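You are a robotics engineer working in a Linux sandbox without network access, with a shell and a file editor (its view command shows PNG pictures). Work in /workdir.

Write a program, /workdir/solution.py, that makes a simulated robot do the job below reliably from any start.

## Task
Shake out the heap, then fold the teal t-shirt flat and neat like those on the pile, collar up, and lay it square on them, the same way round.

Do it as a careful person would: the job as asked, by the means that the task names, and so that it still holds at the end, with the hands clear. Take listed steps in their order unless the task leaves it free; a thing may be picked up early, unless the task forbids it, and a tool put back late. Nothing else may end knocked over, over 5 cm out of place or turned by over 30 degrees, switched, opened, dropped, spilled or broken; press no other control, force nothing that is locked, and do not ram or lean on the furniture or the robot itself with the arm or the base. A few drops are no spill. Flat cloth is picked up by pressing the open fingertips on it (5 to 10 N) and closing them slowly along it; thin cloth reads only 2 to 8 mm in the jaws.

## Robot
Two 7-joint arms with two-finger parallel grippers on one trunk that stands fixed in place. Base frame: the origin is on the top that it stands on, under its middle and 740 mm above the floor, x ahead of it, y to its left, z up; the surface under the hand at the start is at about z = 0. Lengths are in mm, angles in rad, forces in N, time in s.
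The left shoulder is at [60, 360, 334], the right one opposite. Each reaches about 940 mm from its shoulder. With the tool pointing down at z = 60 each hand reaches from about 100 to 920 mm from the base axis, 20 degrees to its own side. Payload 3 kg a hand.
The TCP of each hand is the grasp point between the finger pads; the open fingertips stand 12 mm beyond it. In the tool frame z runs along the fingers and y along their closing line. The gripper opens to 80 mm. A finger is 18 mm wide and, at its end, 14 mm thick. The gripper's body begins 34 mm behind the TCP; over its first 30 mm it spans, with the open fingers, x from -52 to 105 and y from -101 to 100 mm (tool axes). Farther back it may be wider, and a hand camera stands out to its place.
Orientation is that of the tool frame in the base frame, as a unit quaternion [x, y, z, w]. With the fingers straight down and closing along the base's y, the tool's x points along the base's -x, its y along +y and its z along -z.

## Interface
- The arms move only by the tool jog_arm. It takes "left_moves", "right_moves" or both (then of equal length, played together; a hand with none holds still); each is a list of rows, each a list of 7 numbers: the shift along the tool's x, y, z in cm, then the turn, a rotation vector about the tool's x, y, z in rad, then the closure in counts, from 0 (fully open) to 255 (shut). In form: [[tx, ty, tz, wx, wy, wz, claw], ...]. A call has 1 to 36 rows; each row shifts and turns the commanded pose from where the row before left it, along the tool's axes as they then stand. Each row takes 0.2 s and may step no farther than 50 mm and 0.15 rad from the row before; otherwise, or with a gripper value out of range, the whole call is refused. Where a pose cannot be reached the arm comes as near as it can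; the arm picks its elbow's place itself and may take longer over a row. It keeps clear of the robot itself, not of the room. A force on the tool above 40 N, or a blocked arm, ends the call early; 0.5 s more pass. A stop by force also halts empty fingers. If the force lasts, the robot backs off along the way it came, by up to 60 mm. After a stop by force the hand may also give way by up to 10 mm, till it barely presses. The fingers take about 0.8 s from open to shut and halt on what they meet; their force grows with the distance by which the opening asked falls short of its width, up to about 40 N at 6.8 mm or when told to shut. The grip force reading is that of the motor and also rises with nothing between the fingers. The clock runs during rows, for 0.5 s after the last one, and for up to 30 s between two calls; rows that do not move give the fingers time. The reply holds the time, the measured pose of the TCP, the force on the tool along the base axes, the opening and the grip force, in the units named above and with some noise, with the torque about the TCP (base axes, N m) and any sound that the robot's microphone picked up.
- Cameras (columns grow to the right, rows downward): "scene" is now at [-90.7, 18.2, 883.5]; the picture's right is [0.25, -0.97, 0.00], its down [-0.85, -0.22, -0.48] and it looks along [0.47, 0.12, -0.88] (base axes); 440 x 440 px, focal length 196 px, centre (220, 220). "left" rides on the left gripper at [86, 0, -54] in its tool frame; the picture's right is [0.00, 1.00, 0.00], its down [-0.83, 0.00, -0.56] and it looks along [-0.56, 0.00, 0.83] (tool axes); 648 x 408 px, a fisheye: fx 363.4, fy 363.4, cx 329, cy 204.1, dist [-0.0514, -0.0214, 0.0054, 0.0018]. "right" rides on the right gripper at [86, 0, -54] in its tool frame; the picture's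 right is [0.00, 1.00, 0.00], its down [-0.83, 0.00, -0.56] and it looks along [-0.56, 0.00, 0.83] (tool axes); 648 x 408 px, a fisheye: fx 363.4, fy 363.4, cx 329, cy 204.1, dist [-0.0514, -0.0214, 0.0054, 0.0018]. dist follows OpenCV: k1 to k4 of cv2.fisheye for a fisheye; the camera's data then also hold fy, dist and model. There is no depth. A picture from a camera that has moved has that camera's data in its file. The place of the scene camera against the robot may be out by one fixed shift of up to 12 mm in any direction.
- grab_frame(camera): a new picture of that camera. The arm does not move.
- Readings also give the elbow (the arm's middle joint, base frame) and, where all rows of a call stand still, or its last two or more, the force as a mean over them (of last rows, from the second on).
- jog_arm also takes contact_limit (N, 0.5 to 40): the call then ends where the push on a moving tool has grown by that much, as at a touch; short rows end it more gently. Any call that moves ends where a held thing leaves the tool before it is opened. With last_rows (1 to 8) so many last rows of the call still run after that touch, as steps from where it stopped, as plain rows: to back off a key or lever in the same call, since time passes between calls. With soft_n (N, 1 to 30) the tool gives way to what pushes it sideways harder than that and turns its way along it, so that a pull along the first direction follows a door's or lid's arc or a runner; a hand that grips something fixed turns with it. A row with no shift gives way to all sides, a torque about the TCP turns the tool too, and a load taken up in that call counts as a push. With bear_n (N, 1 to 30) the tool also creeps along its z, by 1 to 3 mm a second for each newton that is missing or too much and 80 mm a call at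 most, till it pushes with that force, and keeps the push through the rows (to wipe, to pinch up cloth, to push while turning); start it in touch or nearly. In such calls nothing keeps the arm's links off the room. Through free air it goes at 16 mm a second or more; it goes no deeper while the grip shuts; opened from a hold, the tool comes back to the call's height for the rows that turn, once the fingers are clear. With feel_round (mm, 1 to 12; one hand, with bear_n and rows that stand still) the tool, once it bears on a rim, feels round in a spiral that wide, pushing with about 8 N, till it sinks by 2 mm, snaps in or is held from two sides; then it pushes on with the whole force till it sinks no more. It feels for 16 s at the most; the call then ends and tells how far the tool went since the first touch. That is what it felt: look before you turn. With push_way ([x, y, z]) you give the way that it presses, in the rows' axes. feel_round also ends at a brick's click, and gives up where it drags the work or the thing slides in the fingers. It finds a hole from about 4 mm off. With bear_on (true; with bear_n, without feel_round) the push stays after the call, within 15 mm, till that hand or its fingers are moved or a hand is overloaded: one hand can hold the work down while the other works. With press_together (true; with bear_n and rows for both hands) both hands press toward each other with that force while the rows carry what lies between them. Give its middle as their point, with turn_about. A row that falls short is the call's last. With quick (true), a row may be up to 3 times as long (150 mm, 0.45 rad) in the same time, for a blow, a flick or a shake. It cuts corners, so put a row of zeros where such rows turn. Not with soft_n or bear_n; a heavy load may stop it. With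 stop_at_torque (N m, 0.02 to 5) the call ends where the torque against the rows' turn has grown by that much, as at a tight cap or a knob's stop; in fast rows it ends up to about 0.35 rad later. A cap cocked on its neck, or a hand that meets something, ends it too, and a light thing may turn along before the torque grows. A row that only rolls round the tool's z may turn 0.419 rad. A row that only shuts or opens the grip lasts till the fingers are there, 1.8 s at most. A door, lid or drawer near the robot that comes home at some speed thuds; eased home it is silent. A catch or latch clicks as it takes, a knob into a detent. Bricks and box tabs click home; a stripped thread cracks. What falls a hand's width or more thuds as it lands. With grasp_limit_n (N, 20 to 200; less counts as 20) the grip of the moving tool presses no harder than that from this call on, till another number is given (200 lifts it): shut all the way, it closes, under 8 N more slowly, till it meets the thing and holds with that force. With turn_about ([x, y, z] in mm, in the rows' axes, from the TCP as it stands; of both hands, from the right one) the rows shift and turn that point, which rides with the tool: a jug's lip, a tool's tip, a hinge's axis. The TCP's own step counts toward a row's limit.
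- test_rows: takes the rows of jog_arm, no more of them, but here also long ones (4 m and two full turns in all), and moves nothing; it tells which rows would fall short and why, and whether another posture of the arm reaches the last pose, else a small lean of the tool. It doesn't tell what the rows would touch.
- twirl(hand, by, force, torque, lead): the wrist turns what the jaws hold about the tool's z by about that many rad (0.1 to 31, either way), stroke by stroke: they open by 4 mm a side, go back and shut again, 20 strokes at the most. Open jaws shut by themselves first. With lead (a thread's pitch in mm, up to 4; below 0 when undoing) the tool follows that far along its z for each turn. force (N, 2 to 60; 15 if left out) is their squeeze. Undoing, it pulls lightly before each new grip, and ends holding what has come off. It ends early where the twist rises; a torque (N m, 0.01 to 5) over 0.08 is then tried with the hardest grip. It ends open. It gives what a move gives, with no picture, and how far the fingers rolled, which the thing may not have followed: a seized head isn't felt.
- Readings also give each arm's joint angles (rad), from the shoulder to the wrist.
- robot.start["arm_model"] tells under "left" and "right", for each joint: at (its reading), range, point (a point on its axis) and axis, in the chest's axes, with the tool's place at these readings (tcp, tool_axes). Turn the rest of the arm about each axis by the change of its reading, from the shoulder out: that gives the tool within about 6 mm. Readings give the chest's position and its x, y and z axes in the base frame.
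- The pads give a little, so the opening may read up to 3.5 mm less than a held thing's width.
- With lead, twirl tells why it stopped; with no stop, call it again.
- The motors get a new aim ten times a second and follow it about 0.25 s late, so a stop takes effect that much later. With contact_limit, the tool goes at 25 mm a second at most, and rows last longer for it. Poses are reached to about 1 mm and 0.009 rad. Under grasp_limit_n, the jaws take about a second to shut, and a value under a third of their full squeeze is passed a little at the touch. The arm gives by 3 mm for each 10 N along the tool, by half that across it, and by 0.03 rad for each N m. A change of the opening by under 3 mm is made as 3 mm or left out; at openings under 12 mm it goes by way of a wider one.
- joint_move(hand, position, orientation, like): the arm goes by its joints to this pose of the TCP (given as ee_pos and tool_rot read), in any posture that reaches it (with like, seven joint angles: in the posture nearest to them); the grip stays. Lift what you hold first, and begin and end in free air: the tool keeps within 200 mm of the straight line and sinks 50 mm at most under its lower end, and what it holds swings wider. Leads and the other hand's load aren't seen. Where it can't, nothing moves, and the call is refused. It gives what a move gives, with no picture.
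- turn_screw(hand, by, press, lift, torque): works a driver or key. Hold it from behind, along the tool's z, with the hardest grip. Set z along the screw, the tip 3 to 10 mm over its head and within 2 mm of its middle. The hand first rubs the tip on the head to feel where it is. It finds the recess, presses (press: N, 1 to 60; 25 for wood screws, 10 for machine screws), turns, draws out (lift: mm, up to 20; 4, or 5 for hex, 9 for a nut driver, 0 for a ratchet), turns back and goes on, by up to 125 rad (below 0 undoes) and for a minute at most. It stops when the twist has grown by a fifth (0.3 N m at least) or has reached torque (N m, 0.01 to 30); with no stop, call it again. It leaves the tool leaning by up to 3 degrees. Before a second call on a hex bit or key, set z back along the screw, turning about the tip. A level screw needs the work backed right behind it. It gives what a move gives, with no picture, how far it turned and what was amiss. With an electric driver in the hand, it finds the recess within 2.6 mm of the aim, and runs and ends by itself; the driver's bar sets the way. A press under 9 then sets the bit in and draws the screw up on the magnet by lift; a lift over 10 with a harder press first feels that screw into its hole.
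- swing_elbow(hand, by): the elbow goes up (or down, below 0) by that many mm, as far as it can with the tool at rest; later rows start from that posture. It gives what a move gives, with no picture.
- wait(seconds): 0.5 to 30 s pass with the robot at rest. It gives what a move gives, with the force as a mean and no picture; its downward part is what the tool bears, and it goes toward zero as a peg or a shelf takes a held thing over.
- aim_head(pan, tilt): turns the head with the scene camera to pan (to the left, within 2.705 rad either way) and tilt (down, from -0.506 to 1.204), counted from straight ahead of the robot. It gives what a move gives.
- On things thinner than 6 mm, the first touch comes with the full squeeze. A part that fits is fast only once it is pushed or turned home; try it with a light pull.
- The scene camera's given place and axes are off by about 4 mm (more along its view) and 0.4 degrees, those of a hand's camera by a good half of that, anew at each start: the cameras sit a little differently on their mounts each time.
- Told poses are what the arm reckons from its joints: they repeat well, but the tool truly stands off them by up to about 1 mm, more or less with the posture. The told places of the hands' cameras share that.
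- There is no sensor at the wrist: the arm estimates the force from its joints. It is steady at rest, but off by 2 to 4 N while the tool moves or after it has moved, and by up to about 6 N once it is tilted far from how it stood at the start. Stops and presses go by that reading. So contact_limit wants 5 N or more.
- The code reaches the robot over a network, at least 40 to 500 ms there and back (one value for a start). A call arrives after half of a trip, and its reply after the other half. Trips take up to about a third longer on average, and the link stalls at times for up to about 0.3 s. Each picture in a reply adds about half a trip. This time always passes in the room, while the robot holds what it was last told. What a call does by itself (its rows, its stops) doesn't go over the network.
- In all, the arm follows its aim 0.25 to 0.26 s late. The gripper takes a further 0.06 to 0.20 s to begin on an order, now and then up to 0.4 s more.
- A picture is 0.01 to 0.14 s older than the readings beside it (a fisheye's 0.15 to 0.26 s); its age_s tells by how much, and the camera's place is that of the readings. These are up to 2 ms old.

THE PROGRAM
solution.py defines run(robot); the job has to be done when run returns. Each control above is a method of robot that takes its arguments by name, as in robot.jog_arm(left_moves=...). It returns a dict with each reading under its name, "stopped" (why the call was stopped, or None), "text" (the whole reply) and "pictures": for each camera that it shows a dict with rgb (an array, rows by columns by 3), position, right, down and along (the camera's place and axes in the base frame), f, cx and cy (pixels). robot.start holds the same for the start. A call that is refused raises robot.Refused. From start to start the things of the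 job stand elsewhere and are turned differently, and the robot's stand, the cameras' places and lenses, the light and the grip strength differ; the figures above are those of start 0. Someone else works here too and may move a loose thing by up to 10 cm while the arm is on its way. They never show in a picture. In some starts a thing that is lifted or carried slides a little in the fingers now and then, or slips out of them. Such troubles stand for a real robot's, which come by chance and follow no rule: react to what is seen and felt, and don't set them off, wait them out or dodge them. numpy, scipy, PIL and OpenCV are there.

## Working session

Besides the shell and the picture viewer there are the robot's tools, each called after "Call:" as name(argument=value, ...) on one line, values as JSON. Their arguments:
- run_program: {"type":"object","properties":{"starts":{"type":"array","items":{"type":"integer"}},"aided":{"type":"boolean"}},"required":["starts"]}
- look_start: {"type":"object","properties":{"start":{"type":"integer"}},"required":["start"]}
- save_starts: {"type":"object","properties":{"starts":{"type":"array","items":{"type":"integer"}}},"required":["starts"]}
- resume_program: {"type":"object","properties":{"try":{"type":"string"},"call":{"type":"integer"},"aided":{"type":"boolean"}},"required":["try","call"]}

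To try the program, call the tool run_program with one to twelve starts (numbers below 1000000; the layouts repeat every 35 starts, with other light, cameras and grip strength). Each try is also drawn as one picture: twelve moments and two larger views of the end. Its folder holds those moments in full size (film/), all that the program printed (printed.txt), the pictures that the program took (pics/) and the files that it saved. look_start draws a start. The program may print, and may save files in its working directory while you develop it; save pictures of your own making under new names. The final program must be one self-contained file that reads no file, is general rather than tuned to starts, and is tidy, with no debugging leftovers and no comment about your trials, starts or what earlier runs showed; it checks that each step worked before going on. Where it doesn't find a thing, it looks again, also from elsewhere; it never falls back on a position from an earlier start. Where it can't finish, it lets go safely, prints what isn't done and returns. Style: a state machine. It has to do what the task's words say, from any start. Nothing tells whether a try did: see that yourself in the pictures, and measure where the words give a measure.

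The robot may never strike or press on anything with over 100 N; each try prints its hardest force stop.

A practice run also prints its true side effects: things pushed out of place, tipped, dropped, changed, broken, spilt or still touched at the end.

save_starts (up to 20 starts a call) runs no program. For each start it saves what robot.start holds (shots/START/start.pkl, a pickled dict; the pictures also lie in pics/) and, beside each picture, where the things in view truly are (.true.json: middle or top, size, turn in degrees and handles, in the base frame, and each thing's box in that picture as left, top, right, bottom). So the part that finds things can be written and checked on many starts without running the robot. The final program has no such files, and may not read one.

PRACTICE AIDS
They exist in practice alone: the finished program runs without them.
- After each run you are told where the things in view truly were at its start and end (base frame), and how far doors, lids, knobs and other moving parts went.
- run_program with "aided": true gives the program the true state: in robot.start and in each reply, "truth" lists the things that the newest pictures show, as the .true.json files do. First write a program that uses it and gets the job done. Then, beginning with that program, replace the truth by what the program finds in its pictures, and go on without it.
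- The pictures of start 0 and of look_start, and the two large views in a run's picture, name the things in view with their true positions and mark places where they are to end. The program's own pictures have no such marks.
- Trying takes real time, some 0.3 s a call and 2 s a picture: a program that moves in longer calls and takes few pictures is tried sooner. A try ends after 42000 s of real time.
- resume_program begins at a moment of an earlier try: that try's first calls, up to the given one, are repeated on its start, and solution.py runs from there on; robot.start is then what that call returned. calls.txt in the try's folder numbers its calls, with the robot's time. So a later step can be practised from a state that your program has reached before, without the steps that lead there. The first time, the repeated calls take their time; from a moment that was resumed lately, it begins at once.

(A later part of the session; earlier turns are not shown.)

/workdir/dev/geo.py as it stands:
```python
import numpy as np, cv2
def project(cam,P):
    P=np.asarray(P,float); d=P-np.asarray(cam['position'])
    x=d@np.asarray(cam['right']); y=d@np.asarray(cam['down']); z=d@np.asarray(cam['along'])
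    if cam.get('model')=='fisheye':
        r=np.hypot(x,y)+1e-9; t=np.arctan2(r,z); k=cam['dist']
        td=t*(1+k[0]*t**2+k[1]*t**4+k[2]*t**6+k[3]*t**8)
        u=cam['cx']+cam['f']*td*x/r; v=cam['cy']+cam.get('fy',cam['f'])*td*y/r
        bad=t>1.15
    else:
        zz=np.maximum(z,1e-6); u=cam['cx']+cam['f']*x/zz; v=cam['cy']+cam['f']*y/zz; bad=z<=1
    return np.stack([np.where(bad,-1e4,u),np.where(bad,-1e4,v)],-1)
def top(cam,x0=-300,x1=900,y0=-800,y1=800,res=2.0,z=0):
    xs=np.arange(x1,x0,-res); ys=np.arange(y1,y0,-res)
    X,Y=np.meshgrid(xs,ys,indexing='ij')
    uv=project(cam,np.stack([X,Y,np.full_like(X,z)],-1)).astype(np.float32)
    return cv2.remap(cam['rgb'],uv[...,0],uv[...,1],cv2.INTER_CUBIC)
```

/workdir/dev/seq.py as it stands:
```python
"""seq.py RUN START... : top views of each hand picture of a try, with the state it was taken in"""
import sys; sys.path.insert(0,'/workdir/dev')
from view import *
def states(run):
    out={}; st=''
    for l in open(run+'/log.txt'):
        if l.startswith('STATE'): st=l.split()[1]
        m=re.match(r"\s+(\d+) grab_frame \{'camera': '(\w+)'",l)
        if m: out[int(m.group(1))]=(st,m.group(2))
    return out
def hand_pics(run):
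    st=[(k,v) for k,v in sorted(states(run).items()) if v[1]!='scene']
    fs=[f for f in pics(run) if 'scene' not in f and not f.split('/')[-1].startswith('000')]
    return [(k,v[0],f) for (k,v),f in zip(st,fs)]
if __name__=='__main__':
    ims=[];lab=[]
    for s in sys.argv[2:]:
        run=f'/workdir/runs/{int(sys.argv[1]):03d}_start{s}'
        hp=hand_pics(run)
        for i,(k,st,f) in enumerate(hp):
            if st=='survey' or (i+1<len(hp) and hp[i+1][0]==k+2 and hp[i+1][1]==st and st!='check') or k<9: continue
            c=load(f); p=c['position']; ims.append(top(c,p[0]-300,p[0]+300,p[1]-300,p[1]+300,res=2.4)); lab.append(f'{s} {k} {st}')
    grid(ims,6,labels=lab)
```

Call:
run_program(starts=[0,3,4,5,7,9,10,12,14,15,16,17], aided=true)

```text
start 0: the program ran to its end; ended at 294 s after 110 calls; force stops 1, the hardest at 49 N; side effects: none; picture: runs/013_start0/film.png
truly, at the start (base frame, mm): teal t-shirt middle [414.0, 112.0, 32.0], its own corners (two of the hem, then the upper outer ends) [[488.0, 140.0, 1.0], [422.0, 111.0, 1.0], [337.0, 191.0, 1.0], [489.0, 55.0, 1.0]], the middle of its top edge [327.0, 108.0, 5.0], 21% lying open; folded teal t-shirt middle [520.0, 489.0, 40.0], turned 100.0 degrees; folded teal t-shirt middle [509.0, 477.0, 19.0], turned 98.0 degrees; shirt board middle [528.0, 486.0, 5.0], turned 99.0 degrees
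truly, at the end (base frame, mm): teal t-shirt middle [341.0, -51.0, 7.0], its own corners (two of the hem, then the upper outer ends) [[238.0, -199.0, 2.0], [169.0, -117.0, 11.0], [268.0, 180.0, 14.0], [544.0, -183.0, 1.0]], the middle of its top edge [491.0, 64.0, 2.0], 80% lying open; folded teal t-shirt middle [520.0, 489.0, 40.0], turned 100.0 degrees; folded teal t-shirt middle [509.0, 477.0, 19.0], turned 98.0 degrees; shirt board middle [528.0, 486.0, 5.0], turned 99.0 degrees
pick_up spread turn_over !a hand fell short of its way fold_side fold_side !stopped in row 5 (right hand): the force pick_up spread regrip turn_over !a hand fell short of its way

start 3: the program ran to its end; ended at 422 s after 149 calls; force stops 0; side effects: none; picture: runs/013_start3/film.png
truly, at the start (base frame, mm): teal t-shirt middle [411.0, -26.0, 32.0], its own corners (two of the hem, then the upper outer ends) [[489.0, -45.0, 1.0], [417.0, -32.0, 1.0], [392.0, 83.0, 1.0], [442.0, -116.0, 1.0]], the middle of its top edge [338.0, 20.0, 5.0], 21% lying open; folded teal t-shirt middle [458.0, 379.0, 40.0], turned 83.0 degrees; folded teal t-shirt middle [448.0, 382.0, 19.0], turned 81.0 degrees; shirt board middle [465.0, 373.0, 5.0], turned 82.0 degrees
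truly, at the end (base frame, mm): teal t-shirt middle [426.0, -42.0, 6.0], its own corners (two of the hem, then the upper outer ends) [[579.0, 161.0, 10.0], [674.0, -87.0, 13.0], [470.0, -168.0, 24.0], [252.0, 124.0, 11.0]], the middle of its top edge [245.0, -138.0, 2.0], 83% lying open; folded teal t-shirt middle [448.0, 382.0, 19.0], turned 81.0 degrees; folded teal t-shirt middle [458.0, 379.0, 40.0], turned 83.0 degrees; shirt board middle [465.0, 373.0, 5.0], turned 82.0 degrees
pick_up spread regrip pick_up spread regrip spread turn_over turn_over turn_over fold_side pick_up spread regrip turn_over

start 4: the program ran to its end; ended at 411 s after 132 calls; force stops 0; side effects: none; picture: runs/013_start4/film.png
truly, at the start (base frame, mm): teal t-shirt middle [438.0, -189.0, 32.0], its own corners (two of the hem, then the upper outer ends) [[516.0, -173.0, 1.0], [445.0, -191.0, 1.0], [376.0, -98.0, 1.0], [503.0, -257.0, 1.0]], the middle of its top edge [352.0, -177.0, 5.0], 21% lying open; folded teal t-shirt middle [512.0, 204.0, 40.0], turned 110.0 degrees; folded teal t-shirt middle [504.0, 194.0, 19.0], turned 107.0 degrees; shirt board middle [520.0, 202.0, 5.0], turned 108.0 degrees
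truly, at the end (base frame, mm): teal t-shirt middle [418.0, -202.0, 6.0], its own corners (two of the hem, then the upper outer ends) [[591.0, -13.0, 10.0], [656.0, -282.0, 2.0], [365.0, -434.0, 20.0], [335.0, -61.0, 2.0]], the middle of its top edge [227.0, -220.0, 2.0], 81% lying open
pick_up spread regrip spread turn_over fold_side pick_up spread regrip turn_over pick_up spread regrip turn_over

start 5: the program ran to its end; ended at 570 s after 176 calls; force stops 0; side effects: none; picture: runs/013_start5/film.png
truly, at the start (base frame, mm): teal t-shirt middle [373.0, 26.0, 32.0], its own corners (two of the hem, then the upper outer ends) [[449.0, 3.0, 1.0], [378.0, 20.0, 1.0], [360.0, 136.0, 1.0], [398.0, -65.0, 1.0]], the middle of its top edge [302.0, 76.0, 5.0], 21% lying open; folded teal t-shirt middle [435.0, 383.0, 40.0], turned 103.0 degrees; folded teal t-shirt middle [424.0, 371.0, 19.0], turned 100.0 degrees; shirt board middle [442.0, 380.0, 5.0], turned 102.0 degrees
truly, at the end (base frame, mm): teal t-shirt middle [452.0, 384.0, 66.0], its own corners (two of the hem, then the upper outer ends) [[399.0, 273.0, 49.0], [372.0, 438.0, 54.0], [403.0, 338.0, 71.0], [420.0, 355.0, 59.0]], the middle of its top edge [337.0, 345.0, 55.0], 29% lying open; folded teal t-shirt middle [431.0, 381.0, 40.0], turned 106.0 degrees; folded teal t-shirt middle [421.0, 369.0, 19.0], turned 103.0 degrees; shirt board middle [439.0, 378.0, 5.0], turned 105.0 degrees
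pick_up spread turn_over fold_side pick_up spread regrip turn_over turn_over turn_over fold_side fold_side fold_half bring_pile carry return_pile

start 7: the program ran to its end; ended at 331 s after 118 calls; force stops 0; side effects: none; picture: runs/013_start7/film.png
truly, at the start (base frame, mm): teal t-shirt middle [463.0, 22.0, 32.0], its own corners (two of the hem, then the upper outer ends) [[540.0, 39.0, 1.0], [470.0, 20.0, 1.0], [398.0, 112.0, 1.0], [529.0, -45.0, 1.0]], the middle of its top edge [376.0, 31.0, 5.0], 20% lying open; folded teal t-shirt middle [508.0, 458.0, 40.0], turned 75.0 degrees; folded teal t-shirt middle [498.0, 458.0, 19.0], turned 72.0 degrees; shirt board middle [513.0, 452.0, 5.0], turned 74.0 degrees
truly, at the end (base frame, mm): teal t-shirt middle [544.0, 449.0, 66.0], its own corners (two of the hem, then the upper outer ends) [[442.0, 442.0, 52.0], [491.0, 509.0, 63.0], [514.0, 441.0, 69.0], [513.0, 484.0, 72.0]], the middle of its top edge [437.0, 483.0, 52.0], 26% lying open; folded teal t-shirt middle [510.0, 455.0, 40.0], turned 79.0 degrees; folded teal t-shirt middle [500.0, 457.0, 19.0], turned 76.0 degrees; shirt board middle [516.0, 449.0, 5.0], turned 78.0 degrees
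FAULT the shirt sticks out over the pile's edge
pick_up spread turn_over fold_side fold_side fold_half !stopped in row 2 (left hand): the arm wa fold_half bring_pile bring_pile carry take_off return_pile

start 9: the program ran to its end; ended at 430 s after 142 calls; force stops 0; side effects: none; picture: runs/013_start9/film.png
truly, at the start (base frame, mm): teal t-shirt middle [397.0, -38.0, 32.0], its own corners (two of the hem, then the upper outer ends) [[476.0, -31.0, 1.0], [404.0, -42.0, 1.0], [344.0, 58.0, 1.0], [455.0, -113.0, 1.0]], the middle of its top edge [313.0, -19.0, 5.0], 20% lying open; folded teal t-shirt middle [448.0, 287.0, 40.0], turned 80.0 degrees; folded teal t-shirt middle [438.0, 289.0, 19.0], turned 78.0 degrees; shirt board middle [454.0, 281.0, 5.0], turned 79.0 degrees
truly, at the end (base frame, mm): teal t-shirt middle [436.0, -201.0, 6.0], its own corners (two of the hem, then the upper outer ends) [[313.0, -395.0, 17.0], [187.0, -160.0, 4.0], [449.0, 46.0, 4.0], [621.0, -302.0, 21.0]], the middle of its top edge [614.0, -107.0, 2.0], 87% lying open
pick_up spread turn_over fold_side fold_side fold_half pick_up spread regrip turn_over pick_up spread regrip turn_over

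start 10: the program ran to its end; ended at 271 s after 88 calls; force stops 0; side effects: none; picture: runs/013_start10/film.png
truly, at the start (base frame, mm): teal t-shirt middle [391.0, -49.0, 32.0], its own corners (two of the hem, then the upper outer ends) [[469.0, -35.0, 1.0], [398.0, -51.0, 1.0], [330.0, 43.0, 1.0], [455.0, -118.0, 1.0]], the middle of its top edge [305.0, -36.0, 5.0], 20% lying open; folded teal t-shirt middle [448.0, 275.0, 40.0], turned 83.0 degrees; folded teal t-shirt middle [438.0, 279.0, 19.0], turned 80.0 degrees; shirt board middle [454.0, 270.0, 5.0], turned 81.0 degrees
truly, at the end (base frame, mm): teal t-shirt middle [481.0, 271.0, 67.0], its own corners (two of the hem, then the upper outer ends) [[386.0, 258.0, 56.0], [422.0, 320.0, 64.0], [452.0, 282.0, 76.0], [454.0, 304.0, 76.0]], the middle of its top edge [369.0, 305.0, 52.0], 25% lying open; folded teal t-shirt middle [448.0, 275.0, 40.0], turned 83.0 degrees
FAULT the shirt sticks out over the pile's edge
pick_up spread turn_over fold_side fold_side fold_half carry take_off return_pile

start 12: the program ran to its end; ended at 352 s after 117 calls; force stops 1, the hardest at 50 N; side effects: none; picture: runs/013_start12/film.png
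truly, at the start (base frame, mm): teal t-shirt middle [419.0, 102.0, 32.0], its own corners (two of the hem, then the upper outer ends) [[498.0, 103.0, 1.0], [425.0, 98.0, 1.0], [373.0, 202.0, 1.0], [471.0, 23.0, 1.0]], the middle of its top edge [336.0, 128.0, 5.0], 21% lying open; folded teal t-shirt middle [418.0, 462.0, 40.0], turned 113.0 degrees; folded teal t-shirt middle [410.0, 455.0, 19.0], turned 111.0 degrees; shirt board middle [426.0, 461.0, 5.0], turned 112.0 degrees
truly, at the end (base frame, mm): teal t-shirt middle [425.0, 448.0, 63.0], its own corners (two of the hem, then the upper outer ends) [[373.0, 316.0, 40.0], [349.0, 490.0, 63.0], [410.0, 403.0, 59.0], [374.0, 412.0, 64.0]], the middle of its top edge [313.0, 408.0, 52.0], 30% lying open; folded teal t-shirt middle [408.0, 449.0, 40.0], turned 117.0 degrees; folded teal t-shirt middle [401.0, 444.0, 19.0], turned 115.0 degrees; shirt board middle [416.0, 448.0, 5.0], turned 116.0 degrees
FAULT the shirt sticks out over the pile's edge
pick_up spread turn_over !stopped in row 1 (right hand): the force turn_over fold_side fold_side fold_half bring_pile carry take_off return_pile

start 14: the program ran to its end; ended at 364 s after 119 calls; force stops 0; side effects: shirt board was pushed out of place; picture: runs/013_start14/film.png
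truly, at the start (base frame, mm): teal t-shirt middle [539.0, 118.0, 32.0], its own corners (two of the hem, then the upper outer ends) [[613.0, 90.0, 1.0], [543.0, 112.0, 1.0], [533.0, 228.0, 1.0], [557.0, 25.0, 1.0]], the middle of its top edge [471.0, 172.0, 5.0], 20% lying open; folded teal t-shirt middle [527.0, 481.0, 40.0], turned 90.0 degrees; folded teal t-shirt middle [517.0, 477.0, 19.0], turned 88.0 degrees; shirt board middle [534.0, 476.0, 5.0], turned 89.0 degrees
truly, at the end (base frame, mm): teal t-shirt middle [491.0, 40.0, 13.0], its own corners (two of the hem, then the upper outer ends) [[589.0, 50.0, 16.0], [562.0, 59.0, 23.0], [480.0, 9.0, 13.0], [511.0, 73.0, 14.0]], the middle of its top edge [601.0, 57.0, 2.0], 25% lying open
pick_up spread turn_over fold_side fold_side fold_half !a hand fell short of its way fold_half !a hand fell short of its way fold_half bring_pile bring_pile carry !stopped in row 1 (left hand): the arm wa

start 15: the program ran to its end; ended at 352 s after 112 calls; force stops 0; side effects: none; picture: runs/013_start15/film.png
truly, at the start (base frame, mm): teal t-shirt middle [405.0, 55.0, 32.0], its own corners (two of the hem, then the upper outer ends) [[476.0, 91.0, 1.0], [413.0, 55.0, 1.0], [320.0, 126.0, 1.0], [486.0, 7.0, 1.0]], the middle of its top edge [319.0, 42.0, 5.0], 20% lying open; folded teal t-shirt middle [428.0, 483.0, 40.0], turned 101.0 degrees; folded teal t-shirt middle [417.0, 471.0, 19.0], turned 99.0 degrees; shirt board middle [436.0, 479.0, 5.0], turned 100.0 degrees
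truly, at the end (base frame, mm): teal t-shirt middle [461.0, 492.0, 67.0], its own corners (two of the hem, then the upper outer ends) [[502.0, 450.0, 67.0], [389.0, 540.0, 61.0], [432.0, 460.0, 62.0], [397.0, 505.0, 53.0]], the middle of its top edge [338.0, 462.0, 52.0], 27% lying open; folded teal t-shirt middle [423.0, 483.0, 40.0], turned 105.0 degrees; folded teal t-shirt middle [413.0, 470.0, 19.0], turned 102.0 degrees; shirt board middle [430.0, 480.0, 5.0], turned 104.0 degrees
FAULT the shirt sticks out over the pile's edge
pick_up spread turn_over fold_side fold_side fold_half bring_pile carry !a hand fell short of its way carry take_off return_pile

start 16: the program ran to its end; ended at 452 s after 145 calls; force stops 1, the hardest at 40 N; side effects: none; picture: runs/013_start16/film.png
truly, at the start (base frame, mm): teal t-shirt middle [454.0, -10.0, 32.0], its own corners (two of the hem, then the upper outer ends) [[533.0, -20.0, 1.0], [460.0, -14.0, 1.0], [424.0, 97.0, 1.0], [494.0, -95.0, 1.0]], the middle of its top edge [376.0, 28.0, 5.0], 21% lying open; folded teal t-shirt middle [501.0, 433.0, 40.0], turned 86.0 degrees; folded teal t-shirt middle [491.0, 433.0, 19.0], turned 84.0 degrees; shirt board middle [508.0, 427.0, 5.0], turned 85.0 degrees
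truly, at the end (base frame, mm): teal t-shirt middle [439.0, 47.0, 6.0], its own corners (two of the hem, then the upper outer ends) [[469.0, -7.0, 2.0], [262.0, -136.0, 14.0], [605.0, -131.0, 5.0], [397.0, 270.0, 18.0]], the middle of its top edge [595.0, 133.0, 2.0], 71% lying open; folded teal t-shirt middle [501.0, 433.0, 40.0], turned 86.0 degrees; folded teal t-shirt middle [491.0, 433.0, 19.0], turned 84.0 degrees; shirt board middle [508.0, 427.0, 5.0], turned 85.0 degrees
pick_up spread turn_over fold_side pick_up spread regrip turn_over pick_up spread regrip !stopped in row 4 (left hand): the force  pick_up spread

start 17: the program ran to its end; ended at 337 s after 108 calls; force stops 0; side effects: none; picture: runs/013_start17/film.png
truly, at the start (base frame, mm): teal t-shirt middle [504.0, 124.0, 32.0], its own corners (two of the hem, then the upper outer ends) [[582.0, 140.0, 1.0], [511.0, 122.0, 1.0], [442.0, 215.0, 1.0], [569.0, 56.0, 1.0]], the middle of its top edge [418.0, 135.0, 5.0], 21% lying open; folded teal t-shirt middle [547.0, 508.0, 40.0], turned 94.0 degrees; folded teal t-shirt middle [535.0, 501.0, 19.0], turned 91.0 degrees; shirt board middle [554.0, 503.0, 5.0], turned 92.0 degrees
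truly, at the end (base frame, mm): teal t-shirt middle [557.0, 502.0, 67.0], its own corners (two of the hem, then the upper outer ends) [[469.0, 443.0, 54.0], [507.0, 516.0, 61.0], [514.0, 468.0, 68.0], [501.0, 518.0, 59.0]], the middle of its top edge [435.0, 487.0, 52.0], 29% lying open; folded teal t-shirt middle [534.0, 500.0, 40.0], turned 97.0 degrees; folded teal t-shirt middle [522.0, 490.0, 19.0], turned 95.0 degrees; shirt board middle [541.0, 496.0, 5.0], turned 96.0 degrees
pick_up spread regrip spread turn_over fold_side fold_side fold_half bring_pile carry return_pile
```

```bash
cd /workdir; python3 dev/seq.py 13 0 3 4; cp /tmp/a.png /tmp/a1.png; python3 dev/seq.py 13 5 9 16; cp /tmp/a.png /tmp/a2.png; cat dev/view.py
```

```text
import sys, json, glob, re, numpy as np, cv2
sys.path.insert(0,'/workdir/dev')
from geo import *
from PIL import Image, ImageDraw
def load(f):
    c=json.load(open(f[:-4]+'.json')); c['rgb']=np.array(Image.open(f).convert('RGB')); return c
def pics(run,cam=''):
    return sorted(f for f in glob.glob(f'{run}/pics/*{cam}.png') if re.match(r'\d+_',f.split('/')[-1]))
def runs(n): return sorted(glob.glob(f'/workdir/runs/{int(n):03d}_*'),key=lambda s:int(re.search(r'start(\d+)',s).group(1)))
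def grid(ims,cols,out='/tmp/a.png',labels=None,scale=1):
    ims=[Image.fromarray(i) if isinstance(i,np.ndarray) else i for i in ims]
    if scale!=1: ims=[i.resize((int(i.width*scale),int(i.height*scale)),Image.BICUBIC) for i in ims]
    w=max(i.width for i in ims); h=max(i.height for i in ims)
    W=Image.new('RGB',(w*cols,h*((len(ims)+cols-1)//cols)))
    for k,i in enumerate(ims):
        i=i.copy()
        if labels: ImageDraw.Draw(i).text((3,3),str(labels[k]),fill='red',font_size=16)
        W.paste(i,(w*(k%cols),h*(k//cols)))
    W.save(out)
```

View /tmp/a1.png

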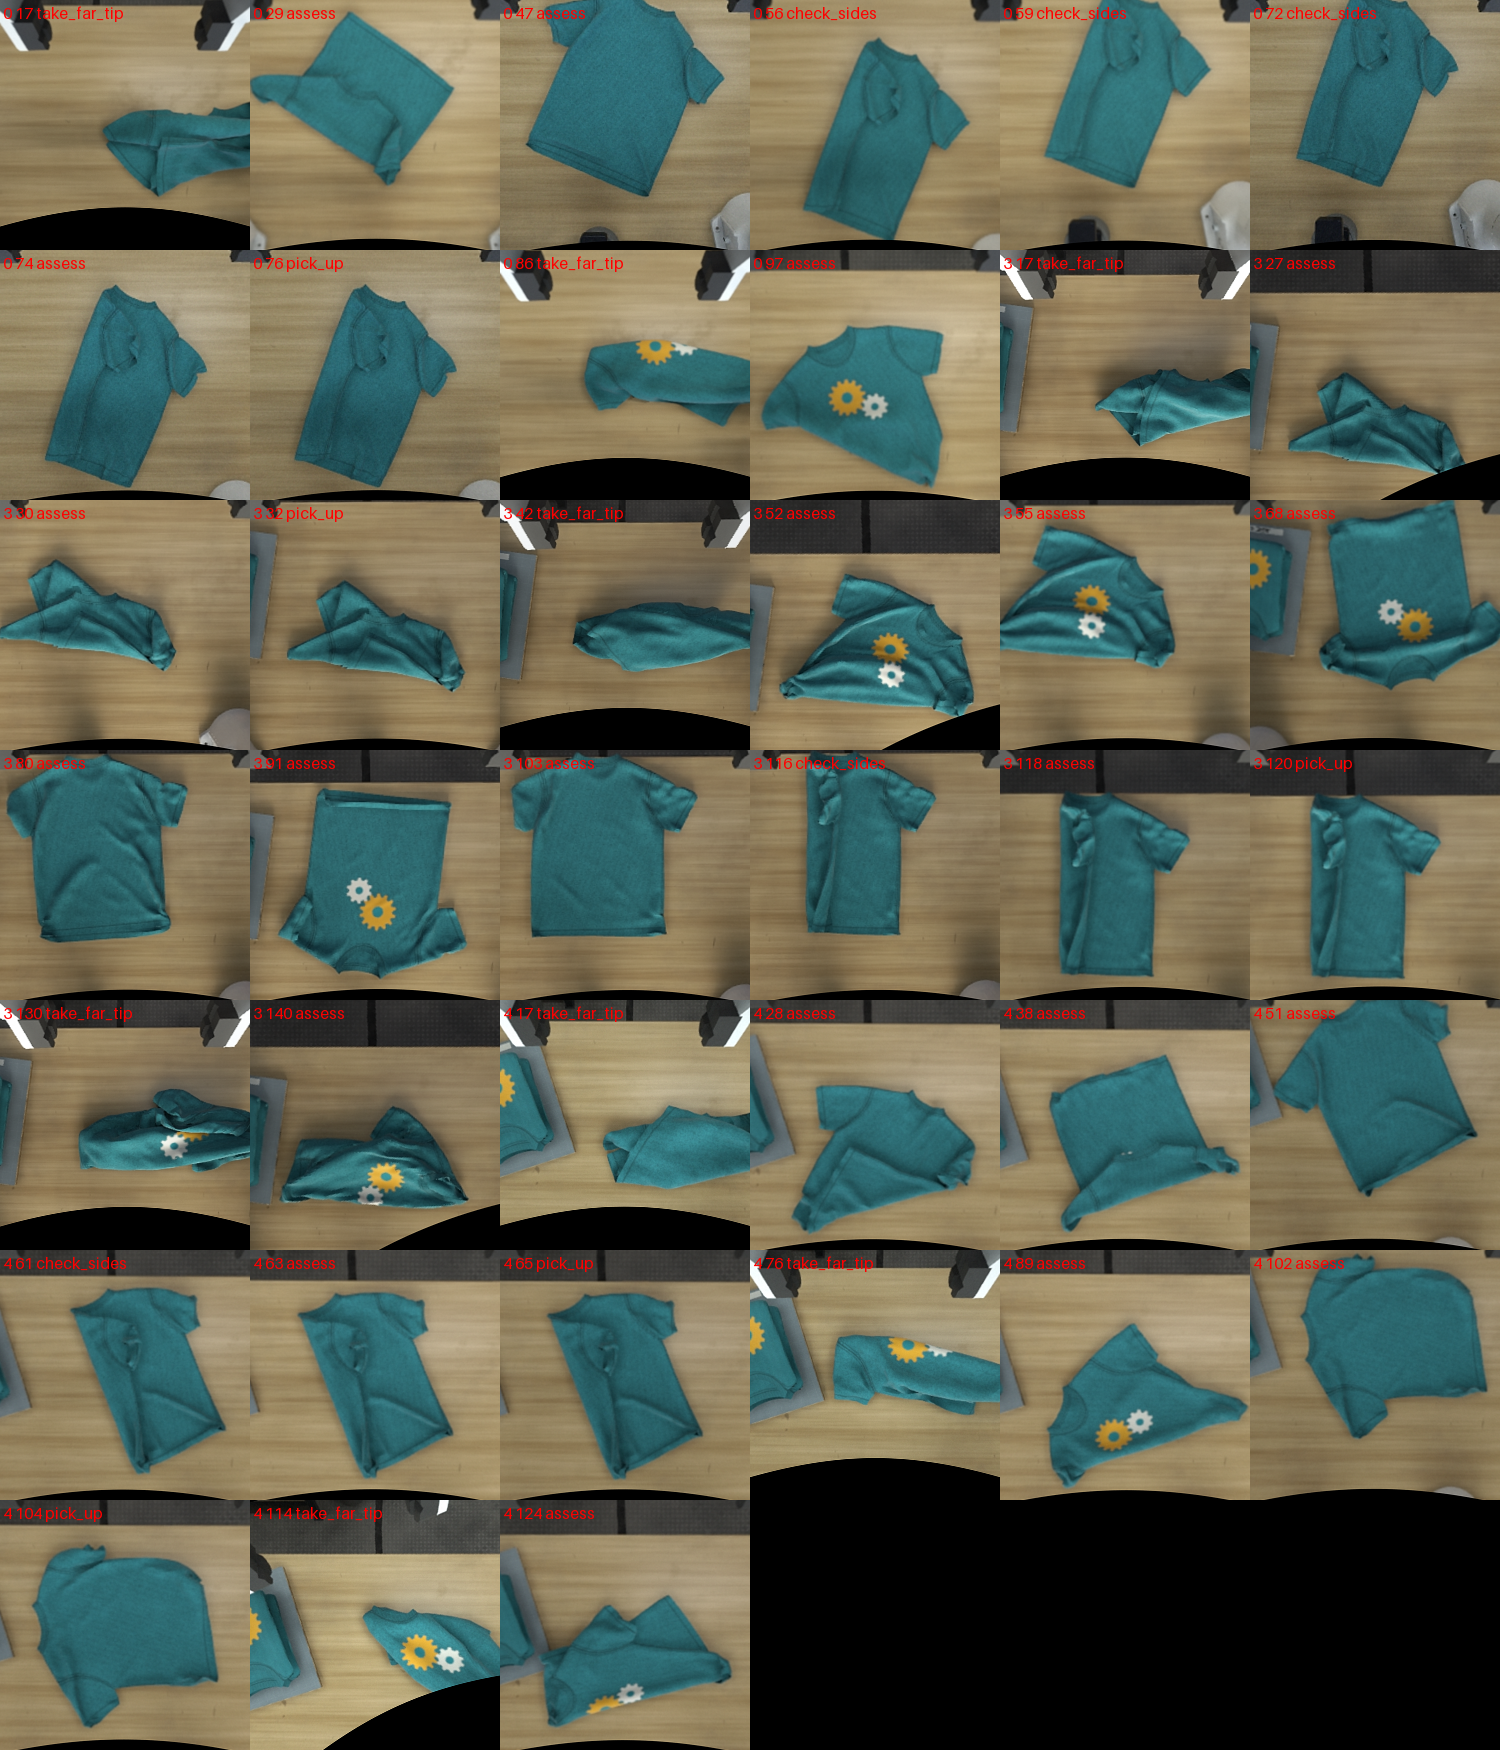

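```bash
cd /workdir; for s in 0 3 4 5 7 9 10 12 14 15 16 17; do echo "== $s $(head -1 runs/013_start$s/log.txt | cut -c33-)"; grep -E "sides|onpile|TROUBLE" runs/013_start$s/log.txt | grep -v STATE | cut -c1-200; done
```

```text
== 0 'sleeve_inset': 10, 'one_hand': False, 'carry_drag': 30}
TROUBLE a hand fell short of its way
   sides [1] [[64, 71, 75, 78, 77], [161, 160, 159, 209, 148]] collar [[437, 52], [434, -45]]
TROUBLE stopped in row 5 (right hand): the force on the tool passed its limit at 49 N (the readings are from after the stop); the commanded pose is now the measured one
   sides [1] [[58, 70, 79, 87, 90], [159, 161, 157, 199, 151]] collar [[436, 65], [436, -33]]
TROUBLE a hand fell short of its way
== 3 'sleeve_inset': 10, 'one_hand': True, 'carry_drag': 30}
   sides [1] [[54, 57, 61, 62, 69], [160, 161, 160, 226, 154]] collar [[428, 46], [431, -46]]
== 4 'sleeve_inset': 2, 'one_hand': False, 'carry_drag': 30}
   sides [1] [[74, 70, 67, 63, 60], [161, 160, 162, 211, 150]] collar [[415, 56], [423, -39]]
== 5 'sleeve_inset': 2, 'one_hand': True, 'carry_drag': 30}
   sides [1] [[52, 64, 70, 72, 76], [162, 158, 160, 218, 174]] collar [[436, 62], [438, -34]]
   sides [1] [[78, 88, 93, 96, 96], [161, 160, 161, 212, 171]] collar [[435, 57], [437, -44]]
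   sides [1, -1] [[79, 87, 88, 87, 85], [80, 86, 90, 92, 95]] collar [[434, 44], [431, -59]]
   sides [1, -1] [[-500, -500, 85, 83, 83], [-500, -500, 94, 96, 99]] collar [[426, 38], [418, -62]]
   sides [1, -1] [[90, 52, -500, -500, -500], [91, -44, -500, -500, -500]] collar [[120, 50], [117, -53]]
   onpile [-113. -105.] [128.  98.] print [-8. -2.]
== 7 'sleeve_inset': 10, 'one_hand': False, 'carry_drag': 30}
   sides [1] [[76, 80, 78, 78, 72], [159, 161, 159, 232, 88]] collar [[401, 60], [402, -37]]
   sides [1, -1] [[79, 83, 86, 89, 87], [76, 86, 85, 81, 82]] collar [[402, 73], [405, -31]]
TROUBLE stopped in row 2 (left hand): the arm was blocked (arm near the other arm); the commanded pose is now the measured one
   sides [1, -1] [[78, 84, 85, 88, 86], [77, 86, 86, 83, 83]] collar [[401, 70], [404, -27]]
   sides [1, -1] [[-500, -500, 85, 87, 73], [-500, -500, 90, 92, 53]] collar [[391, 65], [391, -35]]
   sides [1, -1] [[91, -500, -500, -500, -500], [90, -500, -500, -500, -500]] collar [[109, 73], [111, -29]]
   sides [1, -1] [[90, -500, -500, -500, -500], [90, -500, -500, -500, -500]] collar [[106, 69], [108, -29]]
   onpile [-102.  -94.] [131.  95.] print [16.  5.]
== 9 'sleeve_inset': 10, 'one_hand': True, 'carry_drag': 30}
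   sides [1] [[79, 84, 84, 86, 84], [160, 160, 160, 216, 176]] collar [[433, 63], [435, -32]]
   sides [1, -1] [[71, 82, 86, 92, 94], [74, 81, 84, 76, 72]] collar [[422, 75], [430, -23]]
   sides [1, -1] [[-500, -500, 83, 94, 94], [-500, -500, 96, 90, 71]] collar [[418, 75], [424, -22]]
   sides [1, -1] [[-500, -500, 83, 94, 94], [-500, -500, 94, 89, 71]] collar [[417, 74], [424, -23]]
   sides [1, -1] [[-500, 41, 249, 296, -500], [-500, 87, 90, -163, -500]] collar [[289, 59], [266, -15]]
== 10 'sleeve_inset': 2, 'one_hand': False, 'carry_drag': 30}
   sides [1] [[76, 75, 71, 70, 65], [159, 161, 158, 227, 68]] collar [[386, 51], [395, -28]]
   sides [1, -1] [[67, 75, 78, 82, 79], [66, 76, 78, 73, 46]] collar [[381, 59], [391, -17]]
   sides [1, -1] [[-500, -500, 77, 84, -11], [-500, -500, 81, 77, 20]] collar [[371, 17], [379, -18]]
   onpile [-105.  -91.] [135.  94.] print [16.  9.]
== 12 'sleeve_inset': 2, 'one_hand': True, 'carry_drag': 30}
TROUBLE stopped in row 1 (right hand): the force on the tool passed its limit at 50 N (the readings are from after the stop); the commanded pose is now the measured one
   sides [-1] [[160, 160, 160, 216, 163], [70, 78, 83, 86, 89]] collar [[435, 53], [428, -27]]
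   sides [-1, 1] [[71, 81, 84, 86, 85], [70, 80, 87, 90, 92]] collar [[435, 51], [431, -32]]
   sides [-1, 1] [[-500, -500, 91, 92, 89], [-500, -500, 85, 88, 84]] collar [[420, 56], [414, -31]]
   sides [-1, 1] [[90, 55, -500, -500, -500], [90, -55, -500, -500, -500]] collar [[118, 55], [113, -32]]
   onpile [-112. -119.] [129.  95.] print [-5. -6.]
== 14 'sleeve_inset': 10, 'one_hand': False, 'carry_drag': 30}
   sides [1] [[68, 78, 84, 84, 79], [161, 160, 161, 227, 84]] collar [[397, 64], [399, -29]]
   sides [1, -1] [[76, 83, 87, 85, 83], [78, 86, 85, 88, 92]] collar [[408, 60], [409, -36]]
TROUBLE a hand fell short of its way
   sides [1, -1] [[76, 84, 86, 83, 81], [79, 84, 85, 88, 90]] collar [[406, 58], [405, -36]]
TROUBLE a hand fell short of its way
   sides [1, -1] [[76, 84, 85, 84, 80], [78, 85, 84, 87, 91]] collar [[406, 59], [405, -35]]
   sides [1, -1] [[-500, -500, 91, 88, 72], [-500, -500, 88, 91, 67]] collar [[397, 56], [396, -41]]
   sides [1, -1] [[88, -500, -500, -500, -500], [88, -500, -500, -500, -500]] collar [[104, 65], [107, -32]]
   sides [1, -1] [[89, -500, -500, -500, -500], [89, -500, -500, -500, -500]] collar [[105, 63], [108, -33]]
TROUBLE stopped in row 1 (left hand): the arm was blocked (forearm on the other arm); the commanded pose is now the measured one
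== 15 'sleeve_inset': 10, 'one_hand': True, 'carry_drag': 30}
   sides [1] [[72, 74, 71, 74, 72], [162, 159, 163, 224, 171]] collar [[424, 55], [421, -25]]
   sides [1, -1] [[77, 82, 79, 84, 84], [81, 80, 80, 81, 81]] collar [[425, 69], [426, -22]]
   sides [1, -1] [[-500, -500, 79, 83, 82], [-500, -500, 89, 84, 79]] collar [[410, 68], [418, -27]]
   sides [1, -1] [[84, -500, -500, -500, -500], [84, -500, -500, -500, -500]] collar [[109, 65], [111, -31]]
TROUBLE a hand fell short of its way
   sides [1, -1] [[84, -500, -500, -500, -500], [84, -500, -500, -500, -500]] collar [[110, 62], [110, -33]]
   onpile [-103.  -94.] [137.  91.] print [ 7. -3.]
== 16 'sleeve_inset': 2, 'one_hand': False, 'carry_drag': 30}
   sides [1] [[66, 70, 70, 72, 74], [158, 158, 162, 222, 176]] collar [[428, 52], [430, -42]]
TROUBLE stopped in row 4 (left hand): the force on the tool passed its limit at 40 N (the readings are from after the stop); the commanded pose is now the measured one
== 17 'sleeve_inset': 2, 'one_hand': True, 'carry_drag': 30}
   sides [1] [[66, 78, 84, 90, 90], [162, 158, 160, 220, 172]] collar [[436, 56], [436, -40]]
   sides [1, -1] [[72, 85, 88, 92, 93], [76, 82, 89, 90, 97]] collar [[436, 57], [434, -45]]
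   sides [1, -1] [[-500, -500, 90, 93, 94], [-500, -500, 90, 95, 100]] collar [[425, 56], [426, -46]]
   sides [1, -1] [[91, 52, -500, -500, -500], [100, -50, -500, -500, -500]] collar [[118, 52], [114, -52]]
   onpile [-113. -104.] [129.  96.] print [-3.  1.]
```

View /tmp/a2.png

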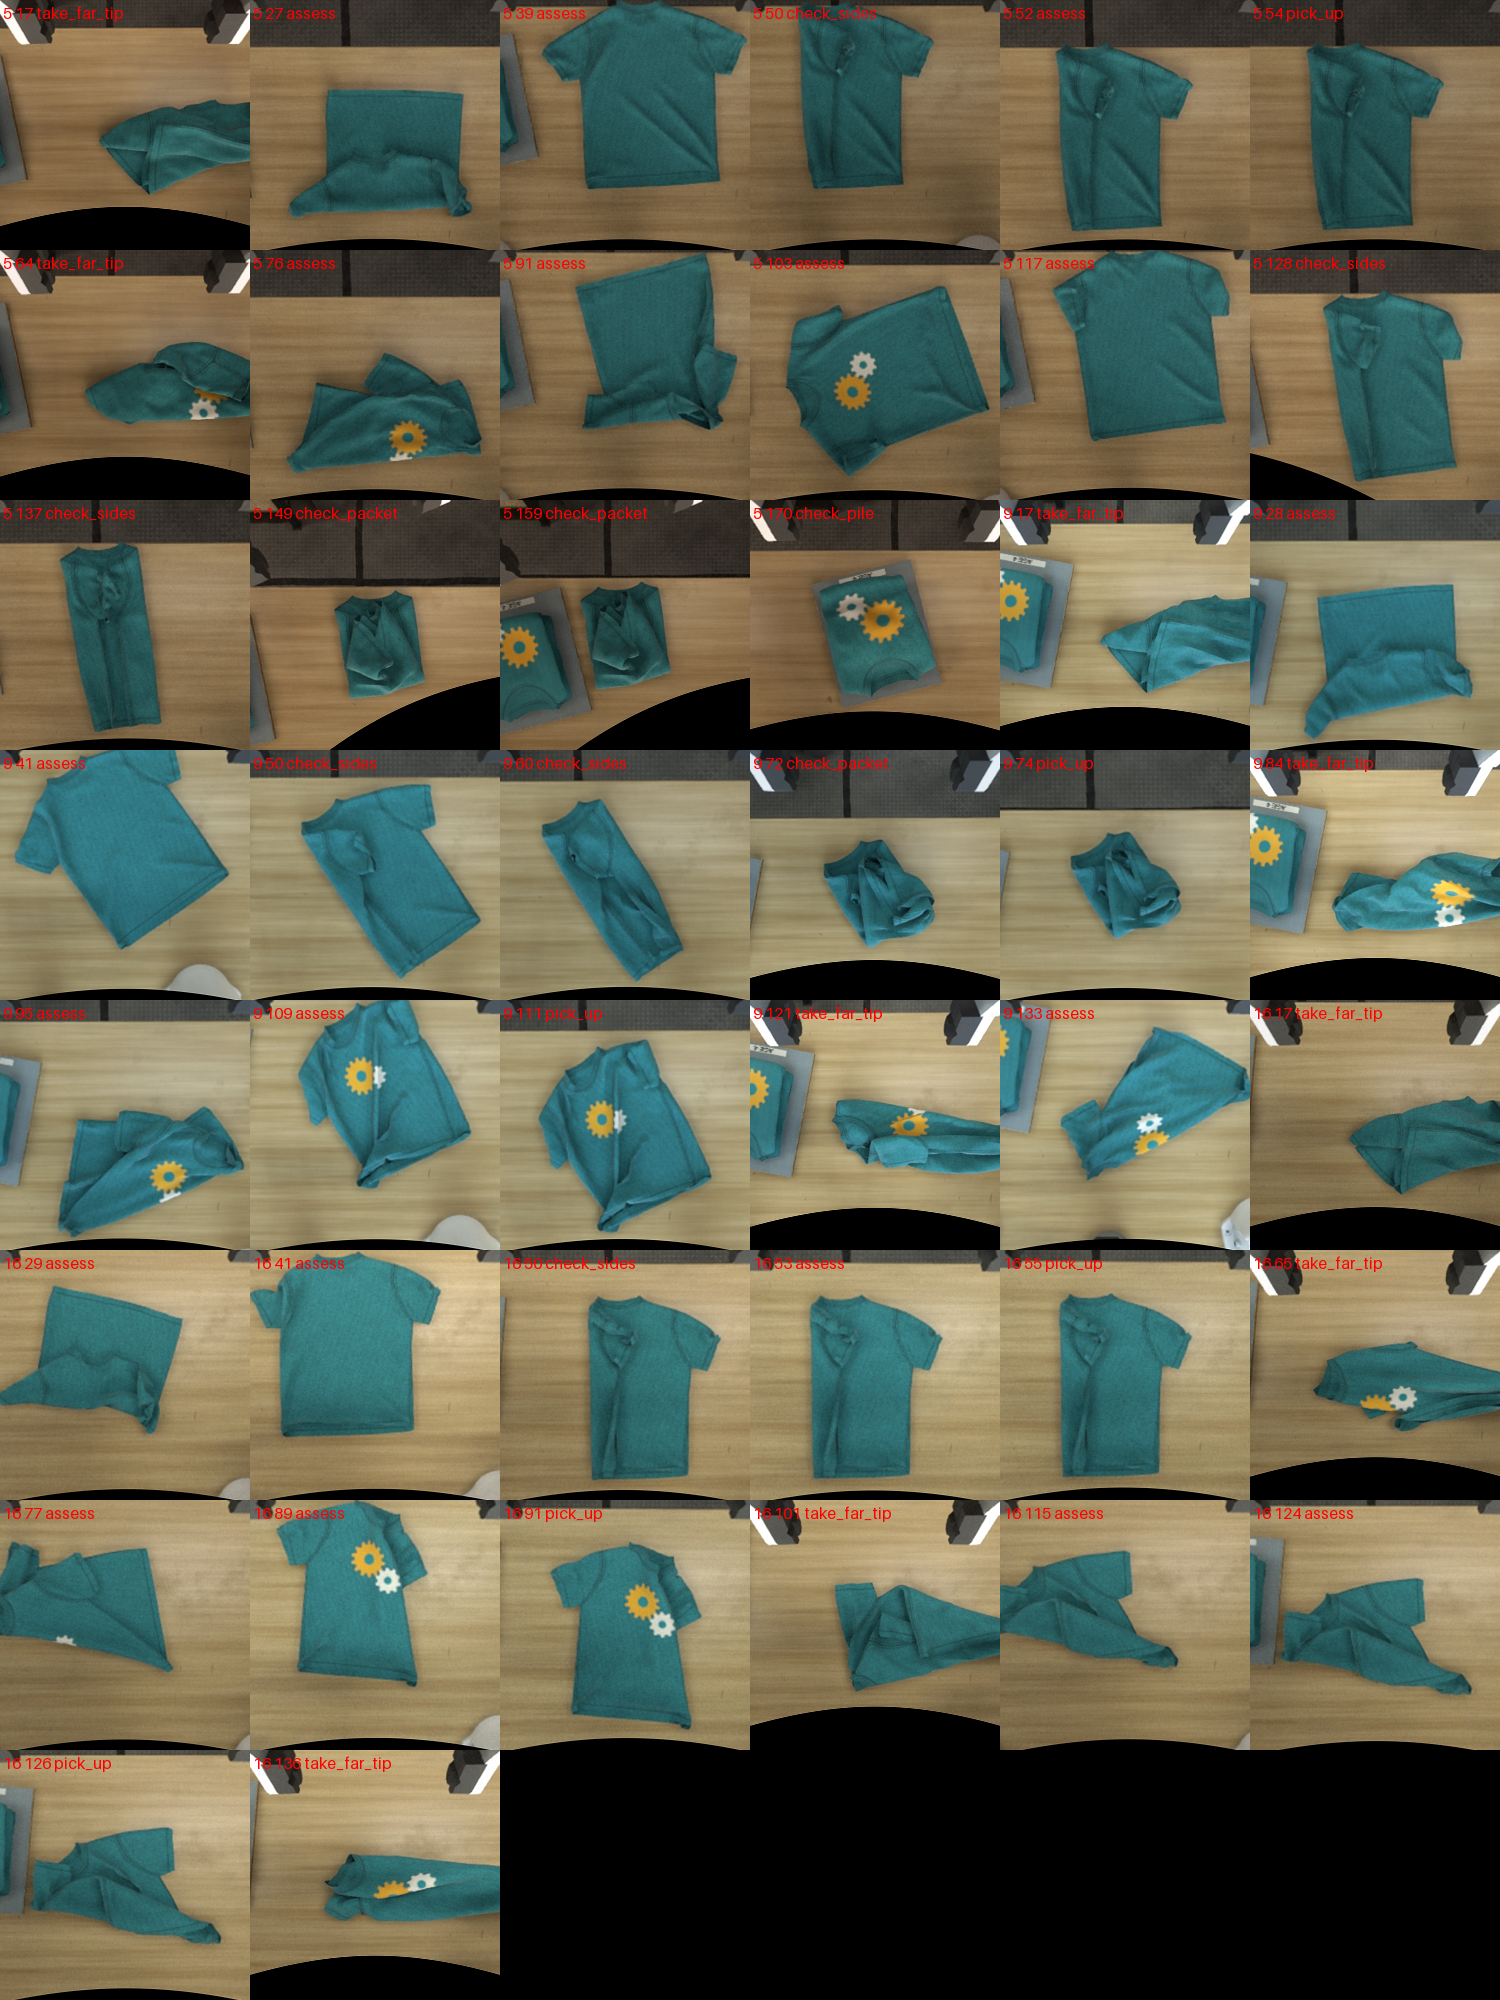

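```bash
cd /workdir; python3 dev/seq.py 13 7 10 12 14 15 17; ls runs/013_start17 runs/013_start17/film | head -40
```

```text
runs/013_start17:
calls.txt
film
film.png
job_000.pkl
job_005.pkl
job_011.pkl
job_015.pkl
job_021.pkl
job_025.pkl
job_029.pkl
job_033.pkl
job_037.pkl
job_039.pkl
job_047.pkl
job_052.pkl
job_059.pkl
job_062.pkl
job_069.pkl
job_071.pkl
job_078.pkl
job_082.pkl
job_087.pkl
job_091.pkl
job_100.pkl
job_102.pkl
log.txt
pics
printed.txt
solution.py

runs/013_start17/film:
00_0s.png
01_29s.png
02_54s.png
03_78s.png
04_106s.png
05_128s.png
06_145s.png
07_173s.png
```

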